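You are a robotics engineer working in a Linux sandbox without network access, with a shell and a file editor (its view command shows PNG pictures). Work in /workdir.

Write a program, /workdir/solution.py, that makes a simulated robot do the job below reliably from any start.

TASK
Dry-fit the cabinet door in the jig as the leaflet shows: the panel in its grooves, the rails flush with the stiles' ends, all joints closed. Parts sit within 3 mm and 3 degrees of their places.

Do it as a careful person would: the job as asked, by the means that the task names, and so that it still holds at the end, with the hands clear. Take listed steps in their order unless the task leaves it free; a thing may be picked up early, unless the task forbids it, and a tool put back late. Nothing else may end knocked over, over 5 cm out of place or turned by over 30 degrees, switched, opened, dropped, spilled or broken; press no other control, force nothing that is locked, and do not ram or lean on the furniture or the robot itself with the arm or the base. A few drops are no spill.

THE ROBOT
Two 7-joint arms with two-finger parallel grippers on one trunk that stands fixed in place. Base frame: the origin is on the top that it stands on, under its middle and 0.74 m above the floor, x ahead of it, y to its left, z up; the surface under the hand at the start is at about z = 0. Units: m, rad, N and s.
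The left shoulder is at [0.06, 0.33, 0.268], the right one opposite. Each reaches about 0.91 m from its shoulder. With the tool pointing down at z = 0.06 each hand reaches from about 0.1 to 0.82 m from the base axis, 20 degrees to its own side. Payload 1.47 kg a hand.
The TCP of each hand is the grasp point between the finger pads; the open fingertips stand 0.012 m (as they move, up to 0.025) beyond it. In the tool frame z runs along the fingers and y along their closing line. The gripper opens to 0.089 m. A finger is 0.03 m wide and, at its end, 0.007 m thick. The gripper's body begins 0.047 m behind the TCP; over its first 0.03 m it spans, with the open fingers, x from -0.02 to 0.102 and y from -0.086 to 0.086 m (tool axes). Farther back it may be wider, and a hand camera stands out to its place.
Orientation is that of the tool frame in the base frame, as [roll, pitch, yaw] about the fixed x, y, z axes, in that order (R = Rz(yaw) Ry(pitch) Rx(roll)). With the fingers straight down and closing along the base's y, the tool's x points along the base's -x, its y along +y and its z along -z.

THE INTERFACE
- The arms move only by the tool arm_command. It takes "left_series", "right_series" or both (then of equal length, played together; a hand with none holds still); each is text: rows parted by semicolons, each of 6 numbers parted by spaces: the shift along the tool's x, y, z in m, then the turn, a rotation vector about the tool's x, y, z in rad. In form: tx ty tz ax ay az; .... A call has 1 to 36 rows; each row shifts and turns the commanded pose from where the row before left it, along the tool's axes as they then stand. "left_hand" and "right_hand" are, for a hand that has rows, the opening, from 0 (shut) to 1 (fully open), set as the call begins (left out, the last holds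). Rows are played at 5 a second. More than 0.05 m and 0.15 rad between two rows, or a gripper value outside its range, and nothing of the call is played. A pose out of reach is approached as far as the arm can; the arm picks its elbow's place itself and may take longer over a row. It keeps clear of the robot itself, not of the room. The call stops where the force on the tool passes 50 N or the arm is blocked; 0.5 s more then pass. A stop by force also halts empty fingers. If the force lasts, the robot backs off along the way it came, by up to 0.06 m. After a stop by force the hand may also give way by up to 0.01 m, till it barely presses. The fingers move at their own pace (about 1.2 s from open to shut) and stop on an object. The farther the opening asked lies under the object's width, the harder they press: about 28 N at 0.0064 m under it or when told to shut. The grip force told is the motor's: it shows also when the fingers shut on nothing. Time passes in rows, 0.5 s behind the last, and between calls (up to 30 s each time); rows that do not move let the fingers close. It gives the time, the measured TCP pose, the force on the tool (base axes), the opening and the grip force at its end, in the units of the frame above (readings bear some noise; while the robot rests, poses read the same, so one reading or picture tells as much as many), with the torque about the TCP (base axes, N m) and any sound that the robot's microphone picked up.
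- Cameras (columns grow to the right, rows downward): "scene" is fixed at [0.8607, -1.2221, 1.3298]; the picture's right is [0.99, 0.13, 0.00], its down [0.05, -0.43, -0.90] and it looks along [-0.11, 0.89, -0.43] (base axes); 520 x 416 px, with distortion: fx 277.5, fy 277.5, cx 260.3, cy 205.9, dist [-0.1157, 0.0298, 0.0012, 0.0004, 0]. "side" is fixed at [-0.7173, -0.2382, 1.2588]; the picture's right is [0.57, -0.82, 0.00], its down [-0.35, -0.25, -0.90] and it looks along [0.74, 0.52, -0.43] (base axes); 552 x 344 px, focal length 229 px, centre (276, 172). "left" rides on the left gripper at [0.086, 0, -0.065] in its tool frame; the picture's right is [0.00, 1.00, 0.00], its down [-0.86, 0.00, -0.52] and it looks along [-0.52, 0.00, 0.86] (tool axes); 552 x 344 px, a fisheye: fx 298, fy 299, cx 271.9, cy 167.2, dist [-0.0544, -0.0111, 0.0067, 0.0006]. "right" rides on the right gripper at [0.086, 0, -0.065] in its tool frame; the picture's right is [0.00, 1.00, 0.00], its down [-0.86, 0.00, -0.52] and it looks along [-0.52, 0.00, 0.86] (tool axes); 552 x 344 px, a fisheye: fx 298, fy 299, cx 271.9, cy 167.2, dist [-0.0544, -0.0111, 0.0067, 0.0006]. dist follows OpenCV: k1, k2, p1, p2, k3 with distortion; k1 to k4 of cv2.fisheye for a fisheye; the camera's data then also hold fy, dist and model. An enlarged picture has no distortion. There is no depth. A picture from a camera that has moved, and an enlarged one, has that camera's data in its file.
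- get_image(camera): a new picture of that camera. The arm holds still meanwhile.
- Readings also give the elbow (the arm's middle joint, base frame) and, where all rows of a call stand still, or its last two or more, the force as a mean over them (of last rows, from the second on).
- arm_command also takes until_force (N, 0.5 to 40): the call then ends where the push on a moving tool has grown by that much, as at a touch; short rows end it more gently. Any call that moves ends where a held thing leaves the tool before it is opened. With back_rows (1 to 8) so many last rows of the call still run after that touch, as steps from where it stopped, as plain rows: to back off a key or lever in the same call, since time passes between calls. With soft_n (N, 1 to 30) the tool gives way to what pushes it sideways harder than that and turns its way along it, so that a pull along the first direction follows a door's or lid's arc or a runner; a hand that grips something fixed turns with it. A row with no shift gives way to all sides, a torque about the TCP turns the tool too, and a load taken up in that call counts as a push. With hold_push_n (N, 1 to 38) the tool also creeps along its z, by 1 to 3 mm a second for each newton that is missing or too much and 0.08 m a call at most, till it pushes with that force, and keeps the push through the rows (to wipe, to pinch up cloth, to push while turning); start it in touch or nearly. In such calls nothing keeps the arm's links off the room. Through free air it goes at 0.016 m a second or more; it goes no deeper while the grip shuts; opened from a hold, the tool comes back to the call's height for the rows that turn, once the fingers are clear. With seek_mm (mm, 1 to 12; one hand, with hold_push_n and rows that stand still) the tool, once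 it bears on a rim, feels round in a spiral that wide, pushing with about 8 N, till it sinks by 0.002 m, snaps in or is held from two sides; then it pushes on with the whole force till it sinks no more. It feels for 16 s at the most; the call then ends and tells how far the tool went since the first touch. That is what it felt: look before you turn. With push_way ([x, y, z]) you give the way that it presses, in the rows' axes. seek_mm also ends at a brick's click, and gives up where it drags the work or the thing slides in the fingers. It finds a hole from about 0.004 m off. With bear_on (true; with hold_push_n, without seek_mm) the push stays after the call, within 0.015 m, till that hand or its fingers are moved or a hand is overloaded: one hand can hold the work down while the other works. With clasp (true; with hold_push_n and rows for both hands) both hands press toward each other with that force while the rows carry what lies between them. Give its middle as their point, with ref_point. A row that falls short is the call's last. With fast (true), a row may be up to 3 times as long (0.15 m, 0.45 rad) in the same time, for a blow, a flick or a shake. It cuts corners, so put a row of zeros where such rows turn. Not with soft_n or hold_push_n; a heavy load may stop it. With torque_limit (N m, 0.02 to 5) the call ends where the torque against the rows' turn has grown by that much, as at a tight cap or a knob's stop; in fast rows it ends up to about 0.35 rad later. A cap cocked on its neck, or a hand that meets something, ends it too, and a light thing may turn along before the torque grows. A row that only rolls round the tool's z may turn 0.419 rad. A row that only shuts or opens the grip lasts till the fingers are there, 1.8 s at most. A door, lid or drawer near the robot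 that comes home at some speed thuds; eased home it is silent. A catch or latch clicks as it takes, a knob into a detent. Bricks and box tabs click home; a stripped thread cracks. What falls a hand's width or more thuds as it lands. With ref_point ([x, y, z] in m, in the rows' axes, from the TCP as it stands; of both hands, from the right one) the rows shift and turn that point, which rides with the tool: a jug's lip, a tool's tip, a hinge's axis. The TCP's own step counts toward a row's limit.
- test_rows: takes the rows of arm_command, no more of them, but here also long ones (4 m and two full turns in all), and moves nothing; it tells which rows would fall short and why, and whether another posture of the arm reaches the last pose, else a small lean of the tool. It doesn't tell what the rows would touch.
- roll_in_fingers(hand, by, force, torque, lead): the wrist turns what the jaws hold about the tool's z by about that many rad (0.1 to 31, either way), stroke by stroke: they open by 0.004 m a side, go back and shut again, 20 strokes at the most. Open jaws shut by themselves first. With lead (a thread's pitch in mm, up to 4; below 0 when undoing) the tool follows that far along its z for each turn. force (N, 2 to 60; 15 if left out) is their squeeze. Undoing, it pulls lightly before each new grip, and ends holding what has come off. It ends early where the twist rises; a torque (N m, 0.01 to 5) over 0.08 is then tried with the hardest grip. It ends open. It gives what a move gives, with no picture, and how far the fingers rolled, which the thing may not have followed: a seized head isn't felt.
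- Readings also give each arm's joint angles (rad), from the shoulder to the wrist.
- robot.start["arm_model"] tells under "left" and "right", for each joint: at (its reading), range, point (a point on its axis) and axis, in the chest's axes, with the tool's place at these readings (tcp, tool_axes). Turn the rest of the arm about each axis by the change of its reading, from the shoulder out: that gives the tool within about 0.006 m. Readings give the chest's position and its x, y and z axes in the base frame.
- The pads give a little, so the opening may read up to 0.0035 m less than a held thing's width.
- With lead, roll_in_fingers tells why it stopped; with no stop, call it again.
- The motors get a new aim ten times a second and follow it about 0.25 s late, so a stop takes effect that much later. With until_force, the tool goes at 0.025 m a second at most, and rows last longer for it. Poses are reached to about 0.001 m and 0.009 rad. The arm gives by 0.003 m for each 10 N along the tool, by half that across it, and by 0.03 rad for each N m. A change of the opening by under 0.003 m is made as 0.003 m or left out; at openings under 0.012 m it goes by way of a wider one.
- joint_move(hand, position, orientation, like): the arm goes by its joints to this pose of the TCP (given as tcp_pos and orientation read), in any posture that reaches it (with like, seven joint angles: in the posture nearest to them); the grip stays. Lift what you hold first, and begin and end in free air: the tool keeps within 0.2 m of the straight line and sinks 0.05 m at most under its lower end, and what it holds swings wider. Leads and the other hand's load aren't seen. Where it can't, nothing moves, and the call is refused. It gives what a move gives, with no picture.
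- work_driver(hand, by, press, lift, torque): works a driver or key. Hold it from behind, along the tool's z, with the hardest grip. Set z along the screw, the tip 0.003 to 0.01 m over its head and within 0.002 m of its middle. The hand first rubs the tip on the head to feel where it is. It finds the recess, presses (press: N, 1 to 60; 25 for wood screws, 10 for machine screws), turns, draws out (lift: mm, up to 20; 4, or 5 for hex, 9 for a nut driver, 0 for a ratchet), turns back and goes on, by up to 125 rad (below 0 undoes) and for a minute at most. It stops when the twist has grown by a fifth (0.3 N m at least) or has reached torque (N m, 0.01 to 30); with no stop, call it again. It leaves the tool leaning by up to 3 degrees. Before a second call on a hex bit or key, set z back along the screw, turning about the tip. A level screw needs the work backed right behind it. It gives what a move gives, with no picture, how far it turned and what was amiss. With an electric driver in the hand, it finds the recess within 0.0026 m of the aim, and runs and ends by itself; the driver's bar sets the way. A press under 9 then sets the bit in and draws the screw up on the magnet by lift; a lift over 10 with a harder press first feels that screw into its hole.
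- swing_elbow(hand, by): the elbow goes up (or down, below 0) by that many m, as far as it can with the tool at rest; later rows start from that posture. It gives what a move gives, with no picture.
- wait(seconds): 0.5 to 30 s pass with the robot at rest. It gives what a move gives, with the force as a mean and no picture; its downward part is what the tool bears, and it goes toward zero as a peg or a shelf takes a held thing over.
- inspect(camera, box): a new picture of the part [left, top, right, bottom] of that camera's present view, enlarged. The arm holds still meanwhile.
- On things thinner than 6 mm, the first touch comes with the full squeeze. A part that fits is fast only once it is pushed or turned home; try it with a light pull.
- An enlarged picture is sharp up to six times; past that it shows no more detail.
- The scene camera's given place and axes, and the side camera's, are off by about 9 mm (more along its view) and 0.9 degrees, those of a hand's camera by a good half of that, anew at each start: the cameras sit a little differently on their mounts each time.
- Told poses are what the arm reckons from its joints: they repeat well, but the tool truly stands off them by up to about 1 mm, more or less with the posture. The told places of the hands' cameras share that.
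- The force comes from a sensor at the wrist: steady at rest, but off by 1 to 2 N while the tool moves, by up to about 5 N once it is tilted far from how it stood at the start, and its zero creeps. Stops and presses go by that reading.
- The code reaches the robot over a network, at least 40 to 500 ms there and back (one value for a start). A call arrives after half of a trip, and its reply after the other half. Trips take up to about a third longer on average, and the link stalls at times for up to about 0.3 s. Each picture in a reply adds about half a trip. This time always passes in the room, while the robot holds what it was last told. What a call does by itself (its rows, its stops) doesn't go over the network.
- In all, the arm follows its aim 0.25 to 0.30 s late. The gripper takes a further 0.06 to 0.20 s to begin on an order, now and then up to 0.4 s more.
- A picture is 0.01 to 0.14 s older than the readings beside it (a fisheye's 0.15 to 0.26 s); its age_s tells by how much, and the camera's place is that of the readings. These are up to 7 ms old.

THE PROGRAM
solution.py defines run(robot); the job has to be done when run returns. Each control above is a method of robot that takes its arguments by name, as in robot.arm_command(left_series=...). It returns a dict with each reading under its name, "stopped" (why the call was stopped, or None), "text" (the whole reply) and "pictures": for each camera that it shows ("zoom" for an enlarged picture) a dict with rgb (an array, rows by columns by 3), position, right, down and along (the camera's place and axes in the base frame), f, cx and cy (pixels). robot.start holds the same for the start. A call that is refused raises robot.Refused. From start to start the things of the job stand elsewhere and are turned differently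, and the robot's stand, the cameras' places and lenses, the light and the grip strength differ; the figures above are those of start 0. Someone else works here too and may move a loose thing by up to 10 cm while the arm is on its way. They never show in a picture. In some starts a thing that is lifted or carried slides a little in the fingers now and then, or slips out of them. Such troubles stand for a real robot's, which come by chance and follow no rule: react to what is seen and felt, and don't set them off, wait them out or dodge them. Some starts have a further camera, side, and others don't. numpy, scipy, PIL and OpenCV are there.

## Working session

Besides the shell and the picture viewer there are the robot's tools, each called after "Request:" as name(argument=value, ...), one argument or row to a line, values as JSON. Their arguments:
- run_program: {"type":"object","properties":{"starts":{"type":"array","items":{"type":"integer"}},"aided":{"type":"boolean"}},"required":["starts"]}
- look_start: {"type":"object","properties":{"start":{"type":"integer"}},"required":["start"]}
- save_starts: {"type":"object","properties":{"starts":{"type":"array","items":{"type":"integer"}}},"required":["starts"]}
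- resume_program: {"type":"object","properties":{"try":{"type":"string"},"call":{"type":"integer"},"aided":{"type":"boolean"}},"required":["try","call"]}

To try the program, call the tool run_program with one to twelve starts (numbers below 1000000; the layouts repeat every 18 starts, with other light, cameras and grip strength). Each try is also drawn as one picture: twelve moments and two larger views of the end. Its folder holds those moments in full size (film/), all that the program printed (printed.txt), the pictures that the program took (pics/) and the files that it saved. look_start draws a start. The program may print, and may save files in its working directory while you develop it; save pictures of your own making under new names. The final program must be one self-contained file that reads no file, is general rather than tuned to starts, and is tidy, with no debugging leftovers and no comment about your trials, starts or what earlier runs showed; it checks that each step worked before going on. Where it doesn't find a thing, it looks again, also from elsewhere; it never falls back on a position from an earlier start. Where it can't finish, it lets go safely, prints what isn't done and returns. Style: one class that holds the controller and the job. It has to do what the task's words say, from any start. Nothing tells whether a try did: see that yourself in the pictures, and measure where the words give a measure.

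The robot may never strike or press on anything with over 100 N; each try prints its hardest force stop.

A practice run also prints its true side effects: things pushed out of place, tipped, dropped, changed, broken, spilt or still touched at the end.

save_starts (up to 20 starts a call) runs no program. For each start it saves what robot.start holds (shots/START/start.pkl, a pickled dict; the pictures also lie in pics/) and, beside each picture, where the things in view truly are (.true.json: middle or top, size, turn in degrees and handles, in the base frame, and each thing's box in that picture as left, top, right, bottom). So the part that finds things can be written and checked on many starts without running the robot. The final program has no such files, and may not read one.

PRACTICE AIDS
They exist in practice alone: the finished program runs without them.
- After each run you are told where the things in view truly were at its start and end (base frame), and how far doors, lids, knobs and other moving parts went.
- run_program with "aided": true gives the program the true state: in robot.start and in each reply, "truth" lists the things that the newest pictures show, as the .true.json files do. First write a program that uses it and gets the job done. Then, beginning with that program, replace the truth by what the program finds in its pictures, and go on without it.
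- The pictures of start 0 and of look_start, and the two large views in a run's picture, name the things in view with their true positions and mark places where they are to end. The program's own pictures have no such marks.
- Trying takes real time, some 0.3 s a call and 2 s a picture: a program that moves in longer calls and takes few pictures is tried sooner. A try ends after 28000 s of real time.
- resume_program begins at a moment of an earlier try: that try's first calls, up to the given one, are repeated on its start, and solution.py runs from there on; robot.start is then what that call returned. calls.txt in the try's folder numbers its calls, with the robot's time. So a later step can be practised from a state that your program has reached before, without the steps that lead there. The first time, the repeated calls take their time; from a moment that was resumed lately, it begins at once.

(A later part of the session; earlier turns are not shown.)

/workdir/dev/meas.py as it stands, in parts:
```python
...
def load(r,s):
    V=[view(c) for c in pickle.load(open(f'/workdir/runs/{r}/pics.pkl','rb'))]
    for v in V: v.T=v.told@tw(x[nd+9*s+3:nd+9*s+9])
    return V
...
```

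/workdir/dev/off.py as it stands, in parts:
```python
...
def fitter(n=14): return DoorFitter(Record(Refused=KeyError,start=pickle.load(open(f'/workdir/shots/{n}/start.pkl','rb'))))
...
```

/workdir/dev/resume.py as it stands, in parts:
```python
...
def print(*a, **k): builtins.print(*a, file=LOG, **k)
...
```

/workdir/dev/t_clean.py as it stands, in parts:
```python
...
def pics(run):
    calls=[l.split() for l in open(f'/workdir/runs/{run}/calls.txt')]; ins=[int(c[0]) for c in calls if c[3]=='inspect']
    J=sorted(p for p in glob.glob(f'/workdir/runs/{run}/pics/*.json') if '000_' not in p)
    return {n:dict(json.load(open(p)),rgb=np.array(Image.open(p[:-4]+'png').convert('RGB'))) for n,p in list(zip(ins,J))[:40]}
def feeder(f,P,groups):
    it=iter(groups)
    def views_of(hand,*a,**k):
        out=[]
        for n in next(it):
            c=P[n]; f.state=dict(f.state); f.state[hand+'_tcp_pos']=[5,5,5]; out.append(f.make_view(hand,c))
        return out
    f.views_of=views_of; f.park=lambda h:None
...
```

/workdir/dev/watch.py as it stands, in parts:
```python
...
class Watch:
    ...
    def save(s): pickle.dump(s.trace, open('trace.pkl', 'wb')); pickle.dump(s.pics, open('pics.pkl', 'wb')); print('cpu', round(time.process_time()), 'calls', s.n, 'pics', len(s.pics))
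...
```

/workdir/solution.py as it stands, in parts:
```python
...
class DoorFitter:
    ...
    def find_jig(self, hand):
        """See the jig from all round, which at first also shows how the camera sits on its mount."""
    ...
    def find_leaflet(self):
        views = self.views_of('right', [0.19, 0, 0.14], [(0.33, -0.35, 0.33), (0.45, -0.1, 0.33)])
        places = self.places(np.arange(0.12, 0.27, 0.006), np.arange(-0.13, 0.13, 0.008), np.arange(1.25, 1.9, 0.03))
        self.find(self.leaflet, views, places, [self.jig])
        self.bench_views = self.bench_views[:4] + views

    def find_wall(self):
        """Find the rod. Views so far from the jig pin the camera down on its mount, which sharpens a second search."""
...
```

Request:
run_program(
  starts=[374,375,376,377,379,380,384,389,396,399],
)

```text
start 374: the program ran to its end; ended at 2091 s after 926 calls; force stops 0; side effects: none; picture: runs/060_start374/film.png
truly, at the start (base frame, m): door jig middle [0.455, 0.03, 0.055], turned 117.0 degrees; grooved stile middle [0.518, -0.376, 0.033], turned 19.0 degrees; tenoned rail middle [0.373, 0.409, 0.047], turned -56.0 degrees; tenoned rail middle [0.475, 0.237, 0.015], turned 140.0 degrees; thin door panel middle [0.445, 0.36, 0.056], turned 90.0 degrees; grooved stile middle [0.523, -0.279, 0.038], turned 173.0 degrees; rail board middle [0.49, 0.36, 0.012], turned 90.0 degrees; leaflet middle [0.186, -0.047, 0.133], turned 86.0 degrees; stile board middle [0.528, -0.244, 0.011], turned 83.0 degrees
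truly, at the end (base frame, m): door jig middle [0.455, 0.03, 0.055], turned 117.0 degrees; grooved stile middle [0.455, 0.03, 0.049], turned 117.0 degrees; tenoned rail middle [0.496, -0.052, 0.115], turned 117.0 degrees; tenoned rail middle [0.413, 0.112, 0.115], turned -63.0 degrees; thin door panel middle [0.455, 0.029, 0.114], turned -63.0 degrees; grooved stile middle [0.455, 0.03, 0.182], turned -63.0 degrees; rail board middle [0.491, 0.36, 0.012], turned 90.0 degrees; stile board middle [0.528, -0.244, 0.011], turned 83.0 degrees
Setback: the panel slipped out of the left hand.
Setback: the stile slipped out of the right hand.
The door is dry-fitted.

start 375: the program ran to its end; ended at 1613 s after 711 calls; force stops 0; side effects: none; picture: runs/060_start375/film.png
truly, at the start (base frame, m): 
truly, at the end (base frame, m): door jig middle [0.525, 0.055, 0.055], turned -123.0 degrees; grooved stile middle [0.525, 0.056, 0.049], turned -123.0 degrees; tenoned rail middle [0.574, 0.132, 0.115], turned -123.0 degrees; tenoned rail middle [0.476, -0.021, 0.115], turned 58.0 degrees; thin door panel middle [0.525, 0.055, 0.114], turned 57.0 degrees; grooved stile middle [0.525, 0.055, 0.182], turned -123.0 degrees; stile board middle [0.486, -0.339, 0.011], turned 88.0 degrees; rail board middle [0.463, 0.379, 0.012], turned 75.0 degrees
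The door is dry-fitted.

start 376: the program ran to its end; ended at 2646 s after 1127 calls; force stops 0; side effects: none; picture: runs/060_start376/film.png
truly, at the start (base frame, m): door jig middle [0.455, 0.062, 0.055], turned 92.0 degrees; grooved stile middle [0.435, -0.13, 0.029], turned -2.0 degrees; tenoned rail middle [0.36, 0.395, 0.047], turned -65.0 degrees; tenoned rail middle [0.588, 0.302, 0.047], turned -149.0 degrees; thin door panel middle [0.44, 0.372, 0.056], turned 90.0 degrees; grooved stile middle [0.485, -0.311, 0.038], turned 166.0 degrees; leaflet middle [0.177, -0.046, 0.133], turned 87.0 degrees; rail board middle [0.485, 0.372, 0.012], turned 90.0 degrees; stile board middle [0.494, -0.277, 0.011], turned 76.0 degrees
truly, at the end (base frame, m): door jig middle [0.455, 0.062, 0.055], turned 92.0 degrees; grooved stile middle [0.455, 0.062, 0.049], turned -88.0 degrees; tenoned rail middle [0.452, 0.154, 0.115], turned -88.0 degrees; tenoned rail middle [0.459, -0.03, 0.115], turned 92.0 degrees; thin door panel middle [0.456, 0.061, 0.114], turned -88.0 degrees; grooved stile middle [0.455, 0.064, 0.182], turned -88.0 degrees; rail board middle [0.486, 0.372, 0.012], turned 90.0 degrees; stile board middle [0.494, -0.276, 0.011], turned 76.0 degrees
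Setback: the stile slipped out of the left hand.
Setback: the stile slipped out of the left hand.
Setback: the rail slipped out of the left hand.
Setback: the rail slipped out of the left hand.
The door is dry-fitted.

start 377: the program ran to its end; ended at 1189 s after 527 calls; force stops 0; side effects: none; picture: runs/060_start377/film.png
truly, at the start (base frame, m): door jig middle [0.475, -0.006, 0.055], turned -169.0 degrees; grooved stile middle [0.442, -0.203, 0.037], turned -30.0 degrees; tenoned rail middle [0.631, 0.34, 0.047], turned 99.0 degrees; tenoned rail middle [0.513, 0.494, 0.047], turned -170.0 degrees; thin door panel middle [0.444, 0.301, 0.056], turned 65.0 degrees; grooved stile middle [0.476, -0.323, 0.038], turned 175.0 degrees; leaflet middle [0.198, 0.042, 0.133], turned 88.0 degrees; stile board middle [0.479, -0.288, 0.011], turned 85.0 degrees; rail board middle [0.484, 0.282, 0.012], turned 65.0 degrees
truly, at the end (base frame, m): door jig middle [0.475, -0.006, 0.055], turned -169.0 degrees; grooved stile middle [0.476, -0.006, 0.049], turned 11.0 degrees; tenoned rail middle [0.385, -0.024, 0.115], turned 11.0 degrees; tenoned rail middle [0.565, 0.011, 0.115], turned -169.0 degrees; thin door panel middle [0.476, -0.006, 0.114], turned 11.0 degrees; grooved stile middle [0.475, -0.006, 0.182], turned -169.0 degrees; stile board middle [0.479, -0.288, 0.011], turned 85.0 degrees; rail board middle [0.483, 0.282, 0.012], turned 65.0 degrees
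The door is dry-fitted.

start 379: the program ran to its end; ended at 3557 s after 1655 calls; force stops 0; side effects: none; picture: runs/060_start379/film.png
truly, at the start (base frame, m): door jig middle [0.529, 0.128, 0.055], turned -2.0 degrees; grooved stile middle [0.508, -0.056, 0.029], turned 4.0 degrees; tenoned rail middle [0.379, 0.455, 0.047], turned -105.0 degrees; tenoned rail middle [0.472, 0.571, 0.051], turned 94.0 degrees; thin door panel middle [0.443, 0.493, 0.056], turned 89.0 degrees; grooved stile middle [0.498, -0.202, 0.038], turned -179.0 degrees; stile board middle [0.498, -0.167, 0.011], turned 91.0 degrees; leaflet middle [0.19, 0.045, 0.133], turned 98.0 degrees
truly, at the end (base frame, m): door jig middle [0.529, 0.128, 0.055], turned -2.0 degrees; grooved stile middle [0.529, 0.128, 0.049], turned -2.0 degrees; tenoned rail middle [0.438, 0.131, 0.115], turned -2.0 degrees; tenoned rail middle [0.621, 0.125, 0.115], turned 178.0 degrees; thin door panel middle [0.529, 0.128, 0.114], turned -2.0 degrees; grooved stile middle [0.529, 0.128, 0.182], turned 178.0 degrees; rail board middle [0.489, 0.492, 0.012], turned 89.0 degrees; stile board middle [0.498, -0.167, 0.011], turned 91.0 degrees
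Setback: the stile is no longer where it was.
Setback: the rail slipped out of the left hand.
Setback: the rail slipped out of the right hand.
Setback: the rail slipped out of the right hand.
Setback: the panel slipped out of the left hand.
The door is dry-fitted.

start 380: the program ran to its end; ended at 2526 s after 1073 calls; force stops 0; side effects: none; picture: runs/060_start380/film.png
truly, at the start (base frame, m): door jig middle [0.502, 0.016, 0.055], turned 163.0 degrees; grooved stile middle [0.525, -0.197, 0.034], turned -41.0 degrees; tenoned rail middle [0.35, 0.405, 0.047], turned -109.0 degrees; tenoned rail middle [0.451, 0.393, 0.051], turned -70.0 degrees; thin door panel middle [0.417, 0.403, 0.056], turned 110.0 degrees; grooved stile middle [0.461, -0.32, 0.038], turned 156.0 degrees; rail board middle [0.463, 0.42, 0.012], turned 110.0 degrees; leaflet middle [0.184, -0.006, 0.133], turned 93.0 degrees; stile board middle [0.475, -0.288, 0.011], turned 66.0 degrees
truly, at the end (base frame, m): door jig middle [0.502, 0.016, 0.055], turned 163.0 degrees; grooved stile middle [0.502, 0.016, 0.049], turned -17.0 degrees; tenoned rail middle [0.59, -0.011, 0.115], turned 162.0 degrees; tenoned rail middle [0.414, 0.043, 0.115], turned -18.0 degrees; thin door panel middle [0.502, 0.016, 0.114], turned -17.0 degrees; grooved stile middle [0.502, 0.016, 0.182], turned 163.0 degrees; rail board middle [0.464, 0.42, 0.012], turned 110.0 degrees; stile board middle [0.475, -0.288, 0.011], turned 67.0 degrees
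Setback: the rail slipped out of the left hand.
Setback: the rail slipped out of the left hand.
Setback: the rail slipped out of the left hand.
The door is dry-fitted.

start 384: the program ran to its end; ended at 1475 s after 608 calls; force stops 0; side effects: none; picture: runs/060_start384/film.png
truly, at the start (base frame, m): door jig middle [0.446, 0.035, 0.055], turned 142.0 degrees; grooved stile middle [0.511, -0.151, 0.029], turned 175.0 degrees; tenoned rail middle [0.359, 0.338, 0.047], turned 43.0 degrees; tenoned rail middle [0.613, 0.275, 0.047], turned 58.0 degrees; thin door panel middle [0.42, 0.349, 0.056], turned 82.0 degrees; grooved stile middle [0.505, -0.344, 0.038], turned -171.0 degrees; leaflet middle [0.165, 0.003, 0.133], turned 87.0 degrees; stile board middle [0.499, -0.31, 0.011], turned 99.0 degrees
truly, at the end (base frame, m): door jig middle [0.446, 0.035, 0.055], turned 142.0 degrees; grooved stile middle [0.446, 0.035, 0.049], turned 142.0 degrees; tenoned rail middle [0.519, -0.021, 0.115], turned 143.0 degrees; tenoned rail middle [0.373, 0.091, 0.115], turned -38.0 degrees; thin door panel middle [0.446, 0.035, 0.114], turned -38.0 degrees; grooved stile middle [0.446, 0.035, 0.182], turned -38.0 degrees; stile board middle [0.499, -0.31, 0.011], turned 99.0 degrees; rail board middle [0.464, 0.343, 0.012], turned 83.0 degrees
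truly, parts that move: work light head turns from 0 (shut) to 60 (open) degrees: 0 at the start, 0 to 0 on the way, 0 at the end
The door is dry-fitted.

start 389: the program ran to its end; ended at 1563 s after 662 calls; force stops 0; side effects: none; picture: runs/060_start389/film.png
truly, at the start (base frame, m): 
truly, at the end (base frame, m): door jig middle [0.548, 0.066, 0.055], turned -64.0 degrees; grooved stile middle [0.548, 0.066, 0.049], turned -64.0 degrees; tenoned rail middle [0.507, 0.149, 0.115], turned -64.0 degrees; tenoned rail middle [0.589, -0.016, 0.115], turned 116.0 degrees; thin door panel middle [0.548, 0.065, 0.114], turned -64.0 degrees; grooved stile middle [0.548, 0.066, 0.182], turned -64.0 degrees; rail board middle [0.496, 0.367, 0.012], turned 86.0 degrees; stile board middle [0.517, -0.296, 0.011], turned 94.0 degrees
The door is dry-fitted.

start 396: the program ran to its end; ended at 1729 s after 798 calls; force stops 0; side effects: none; picture: runs/060_start396/film.png
truly, at the start (base frame, m): door jig middle [0.466, 0.02, 0.055], turned -102.0 degrees; grooved stile middle [0.539, -0.248, 0.038], turned -179.0 degrees; tenoned rail middle [0.585, 0.444, 0.047], turned 179.0 degrees; tenoned rail middle [0.362, 0.337, 0.015], turned -174.0 degrees; thin door panel middle [0.43, 0.389, 0.056], turned 86.0 degrees; grooved stile middle [0.518, -0.283, 0.038], turned -180.0 degrees; leaflet middle [0.197, 0.043, 0.133], turned 80.0 degrees; rail board middle [0.475, 0.386, 0.012], turned 86.0 degrees; stile board middle [0.518, -0.248, 0.011], turned 90.0 degrees
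truly, at the end (base frame, m): door jig middle [0.466, 0.02, 0.055], turned -102.0 degrees; grooved stile middle [0.466, 0.02, 0.049], turned -102.0 degrees; tenoned rail middle [0.486, 0.11, 0.115], turned -102.0 degrees; tenoned rail middle [0.447, -0.07, 0.115], turned 77.0 degrees; thin door panel middle [0.466, 0.02, 0.114], turned -102.0 degrees; grooved stile middle [0.466, 0.02, 0.182], turned -102.0 degrees; rail board middle [0.475, 0.386, 0.012], turned 86.0 degrees; stile board middle [0.518, -0.248, 0.011], turned 90.0 degrees
The door is dry-fitted.

start 399: the program ran to its end; ended at 629 s after 230 calls; force stops 0; side effects: none; picture: runs/060_start399/film.png
truly, at the start (base frame, m): 
truly, at the end (base frame, m): 
Setback: the leaflet does not come along.
Setback: the right arm has no free way.
Giving up: the right hand cannot move the leaflet. Not done: bottom stile, first rail, second rail, panel, top stile, the last check of the door.
```

```bash
cd /workdir && cmp solution.py backup/solution_060.py
python3 - <<'E'
import json,glob
from PIL import Image, ImageDraw
s=399
calls=[l.split() for l in open(f'/workdir/runs/060_start{s}/calls.txt')]; t=[0]+[float(c[1]) for c in calls]
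J=iter(sorted(p for p in glob.glob(f'/workdir/runs/060_start{s}/pics/*.json') if '000_' not in p)); out=''; ims=[]
for i,c in enumerate(calls):
    if c[3]=='inspect':
        q=next(J); p=json.load(open(q))['position']; out+=f' [{c[0]}:{p[0]:.2f},{p[1]:.2f},{p[2]:.2f}] '; im=Image.open(q[:-4]+'png').convert('RGB').resize((300,300)); ImageDraw.Draw(im).text((4,4),c[0],fill='red'); ims.append(im)
    elif c[3]=='arm_command': out+='a' if t[i+1]-t[i]<10 else 'A'
    elif c[3]=='swing_elbow': out+='s'
print(out); ims=ims[4:]
M=Image.new('RGB',(1500,300*((len(ims)+4)//5)))
for i,im in enumerate(ims): M.paste(im,(i%5*300,i//5*300))
M.save('/tmp/m.png')
E
```

```text
a [3:0.35,0.03,0.42] a [6:0.50,0.15,0.40] a [9:0.66,-0.00,0.39] a [12:0.50,-0.20,0.38] aa [16:0.52,-0.35,0.47] asasasa [25:0.57,-0.11,0.49] a [28:0.42,0.02,0.66] a [31:0.30,-0.12,0.62] aa [35:0.48,-0.32,0.45] aaAaaaaaaaaaaasasaasasaaaaaa [65:0.52,-0.35,0.47] aaaaaa [73:0.53,-0.01,0.48] aaaaaaaaaaaaasasaasasasaaaaa [103:0.52,-0.35,0.47] aaaaa [110:0.54,-0.08,0.50] aaaaaaaaaaaaasasasasasasaaaa [140:0.52,-0.35,0.47] aaaa [146:0.51,-0.12,0.49] a [149:0.42,0.02,0.66] aa [153:0.30,-0.12,0.62] aa [157:0.48,-0.32,0.45] aaAaaaaaaaaaaasasasasasaaaaa [187:0.30,-0.47,0.47] aa [191:0.53,-0.31,0.47] Aasasasasasas [206:0.19,-0.14,0.66] aaaa [212:0.01,-0.20,0.62] aaas [218:0.54,-0.28,0.45] aAa [223:0.45,0.01,0.62] aa [227:0.45,-0.36,0.45] aaa
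```

View /workdir/runs/060_start399/film.png

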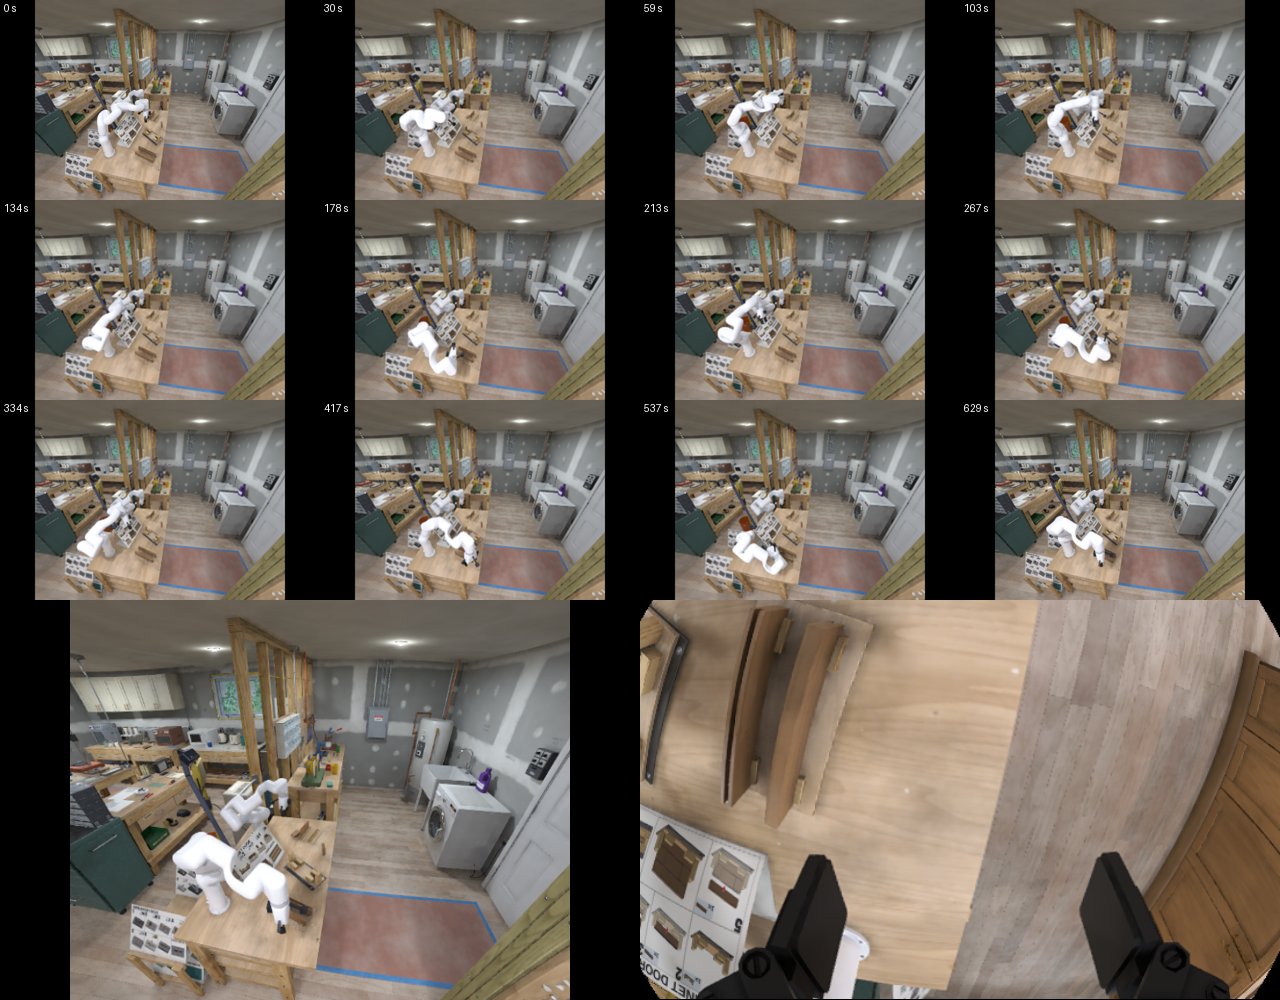

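View /tmp/m.png

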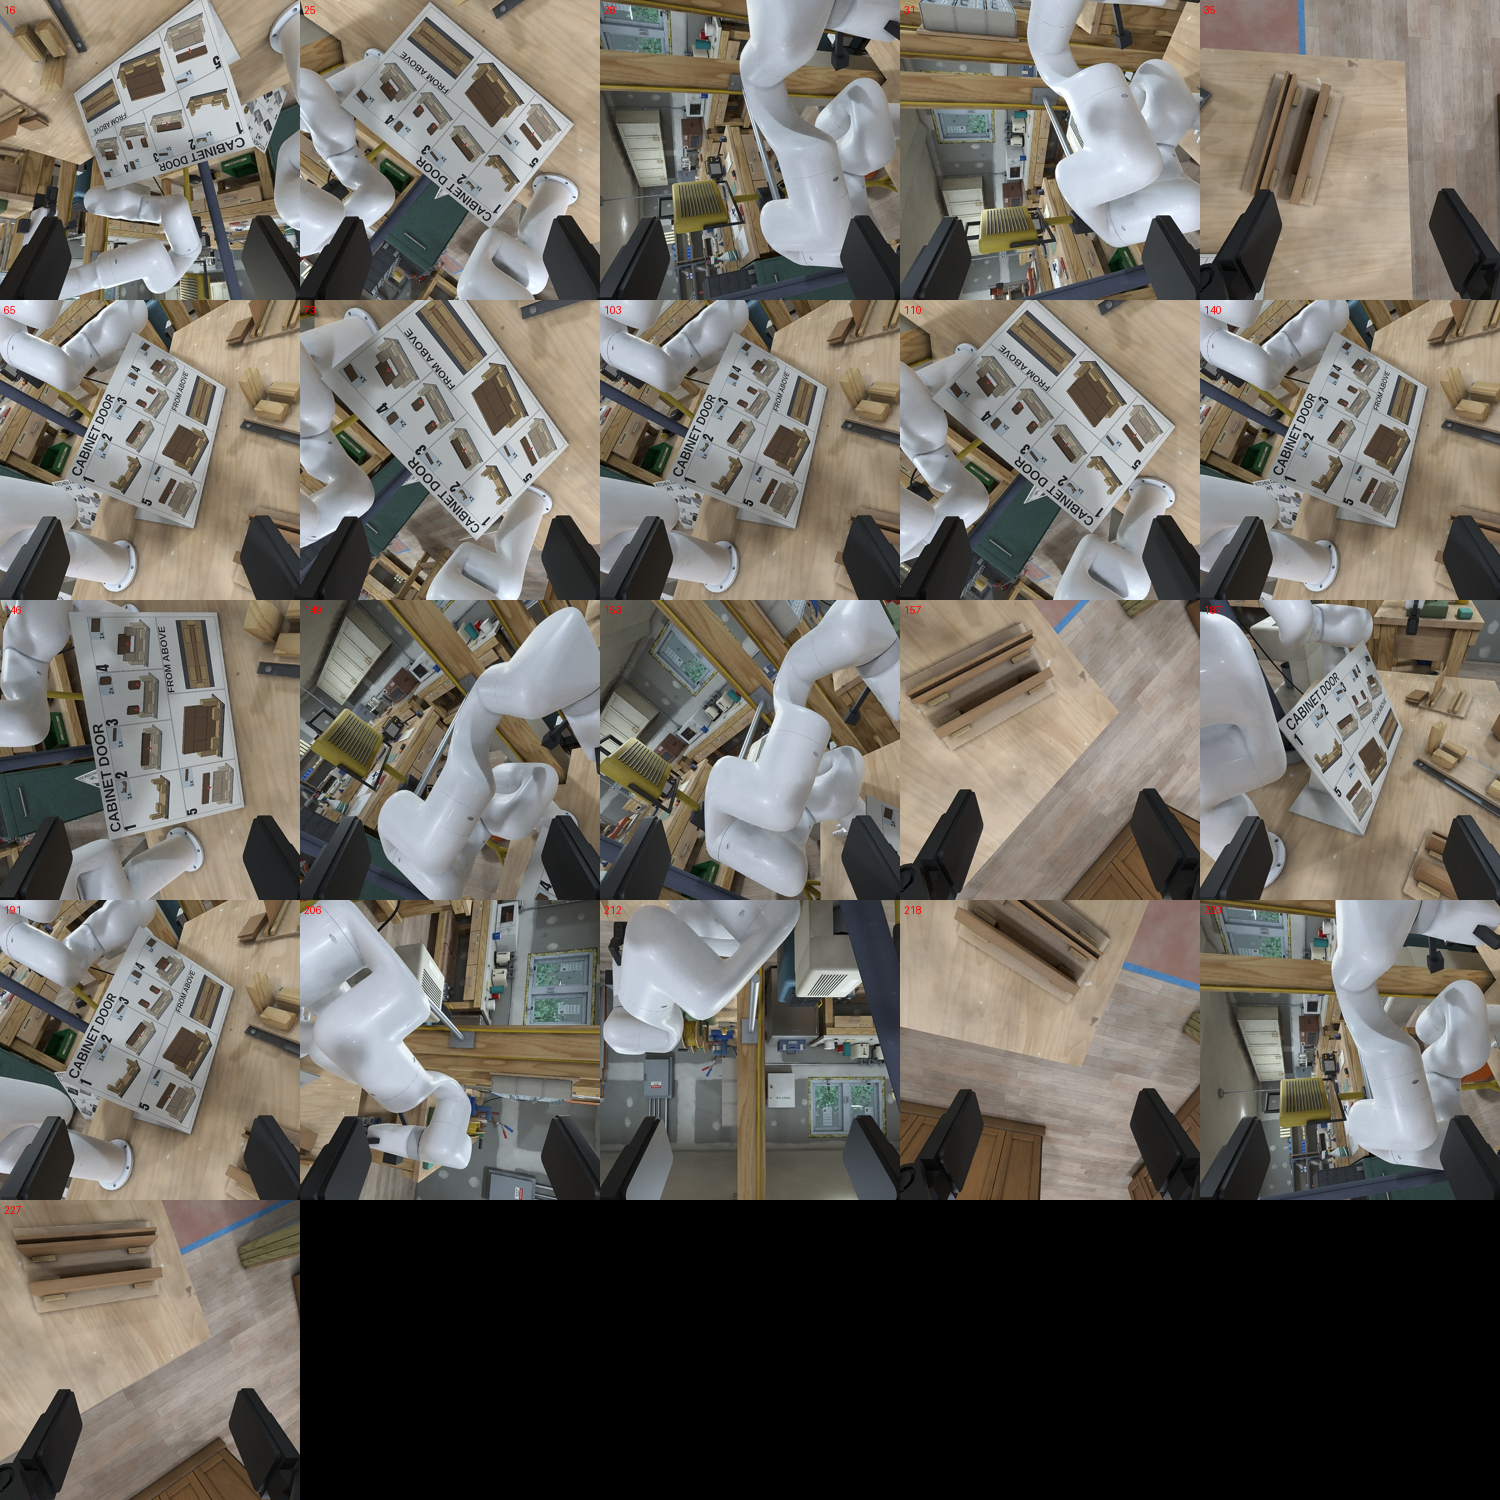

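```bash
cd /workdir; cat > dev/t_tmp.py <<'E'
from t_clean import *
f=fitter(); feeder(f,pics('060_start399'),[[3,6,9,12],[16,25],[28,31],[35],[65,73],[103,110],[140,146],[149,153],[157],[187,191]])
f.find_jig('right'); f.find_leaflet(); f.find_wall()
for i in range(3): f.find_leaflet()
f.find_wall(); f.find_leaflet()
E
timeout 90 dev/py dev/t_tmp.py; python3 - <<'E'
calls=[l.split() for l in open('/workdir/runs/060_start399/calls.txt')]; t=[float(c[1]) for c in calls]
for a,b in ((36,52),(74,88),(111,125)):
    print(' '.join(f"{c[0]}{c[3][0]}{t[i]-t[i-1]:.1f}" for i,c in enumerate(calls) if a<=int(c[0])<=b))
E
cmp solution.py backup/solution_060.py && echo same
```

```text
calibrate right 0.83 [ 0.5241  0.0108 -0.5827] [-4.8 0.6 -4.0|-4 4 -2]
find leaflet 0.72 [ 0.1993 -0.007   1.4509]
find rod over the left arm 0.42 [-0.0038  0.38    0.0058]
find rod over the left arm 0.42 [-0.0013  0.5205 -0.0009]
wall [-0.0012  0.5206 -0.0011] [ 0.5239  0.0104 -0.5933] [-3.0 2.3 -3.8|1 -2 6]
find leaflet 0.76 [ 0.1994 -0.0063  1.4395]
find leaflet 0.77 [ 0.1996 -0.005   1.4398]
find leaflet 0.78 [ 0.1993 -0.005   1.4403]
find rod over the left arm 0.47 [-0.0013  0.521  -0.0009]
find rod over the left arm 0.47 [-0.0011  0.5207 -0.0011]
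wall [-0.0012  0.5207 -0.001 ] [ 0.5239  0.0104 -0.5928] [-3.1 1.5 -4.0|-1 -2 6]
find leaflet 0.77 [ 0.1992 -0.0067  1.4367]
36a7.6 37a3.9 38a15.3 39a5.1 40a4.6 41a1.7 42a1.5 43a2.8 44a1.9 45a0.8 46a1.9 47a2.4 48a1.5 49a7.2 50s1.0 51a1.6 52s1.0
74a6.9 75a5.2 76a3.2 77a0.8 78a1.1 79a1.5 80a2.8 81a1.7 82a0.8 83a1.7 84a2.4 85a1.5 86a6.6 87s0.9 88a1.9
111a6.7 112a5.3 113a3.6 114a1.1 115a0.8 116a1.5 117a2.8 118a1.7 119a0.8 120a1.9 121a2.4 122a1.5 123a8.5 124s0.9 125a1.8
same
```

```bash
cd /workdir && cmp solution.py backup/solution_060.py && echo "identical to tested build" && python3 -c "import ast;t=ast.parse(open('solution.py').read());print([(type(n).__name__,n.name) for n in t.body if isinstance(n,(ast.ClassDef,ast.FunctionDef))])" && wc -l solution.py && grep -nE "open\(|truth|pickle|imwrite|\.save\(" solution.py
```

```text
identical to tested build
[('FunctionDef', 'frame'), ('FunctionDef', 'motion'), ('FunctionDef', 'moved'), ('FunctionDef', 'length'), ('FunctionDef', 'unit'), ('ClassDef', 'DoorFitter'), ('FunctionDef', 'run')]
2110 solution.py
```

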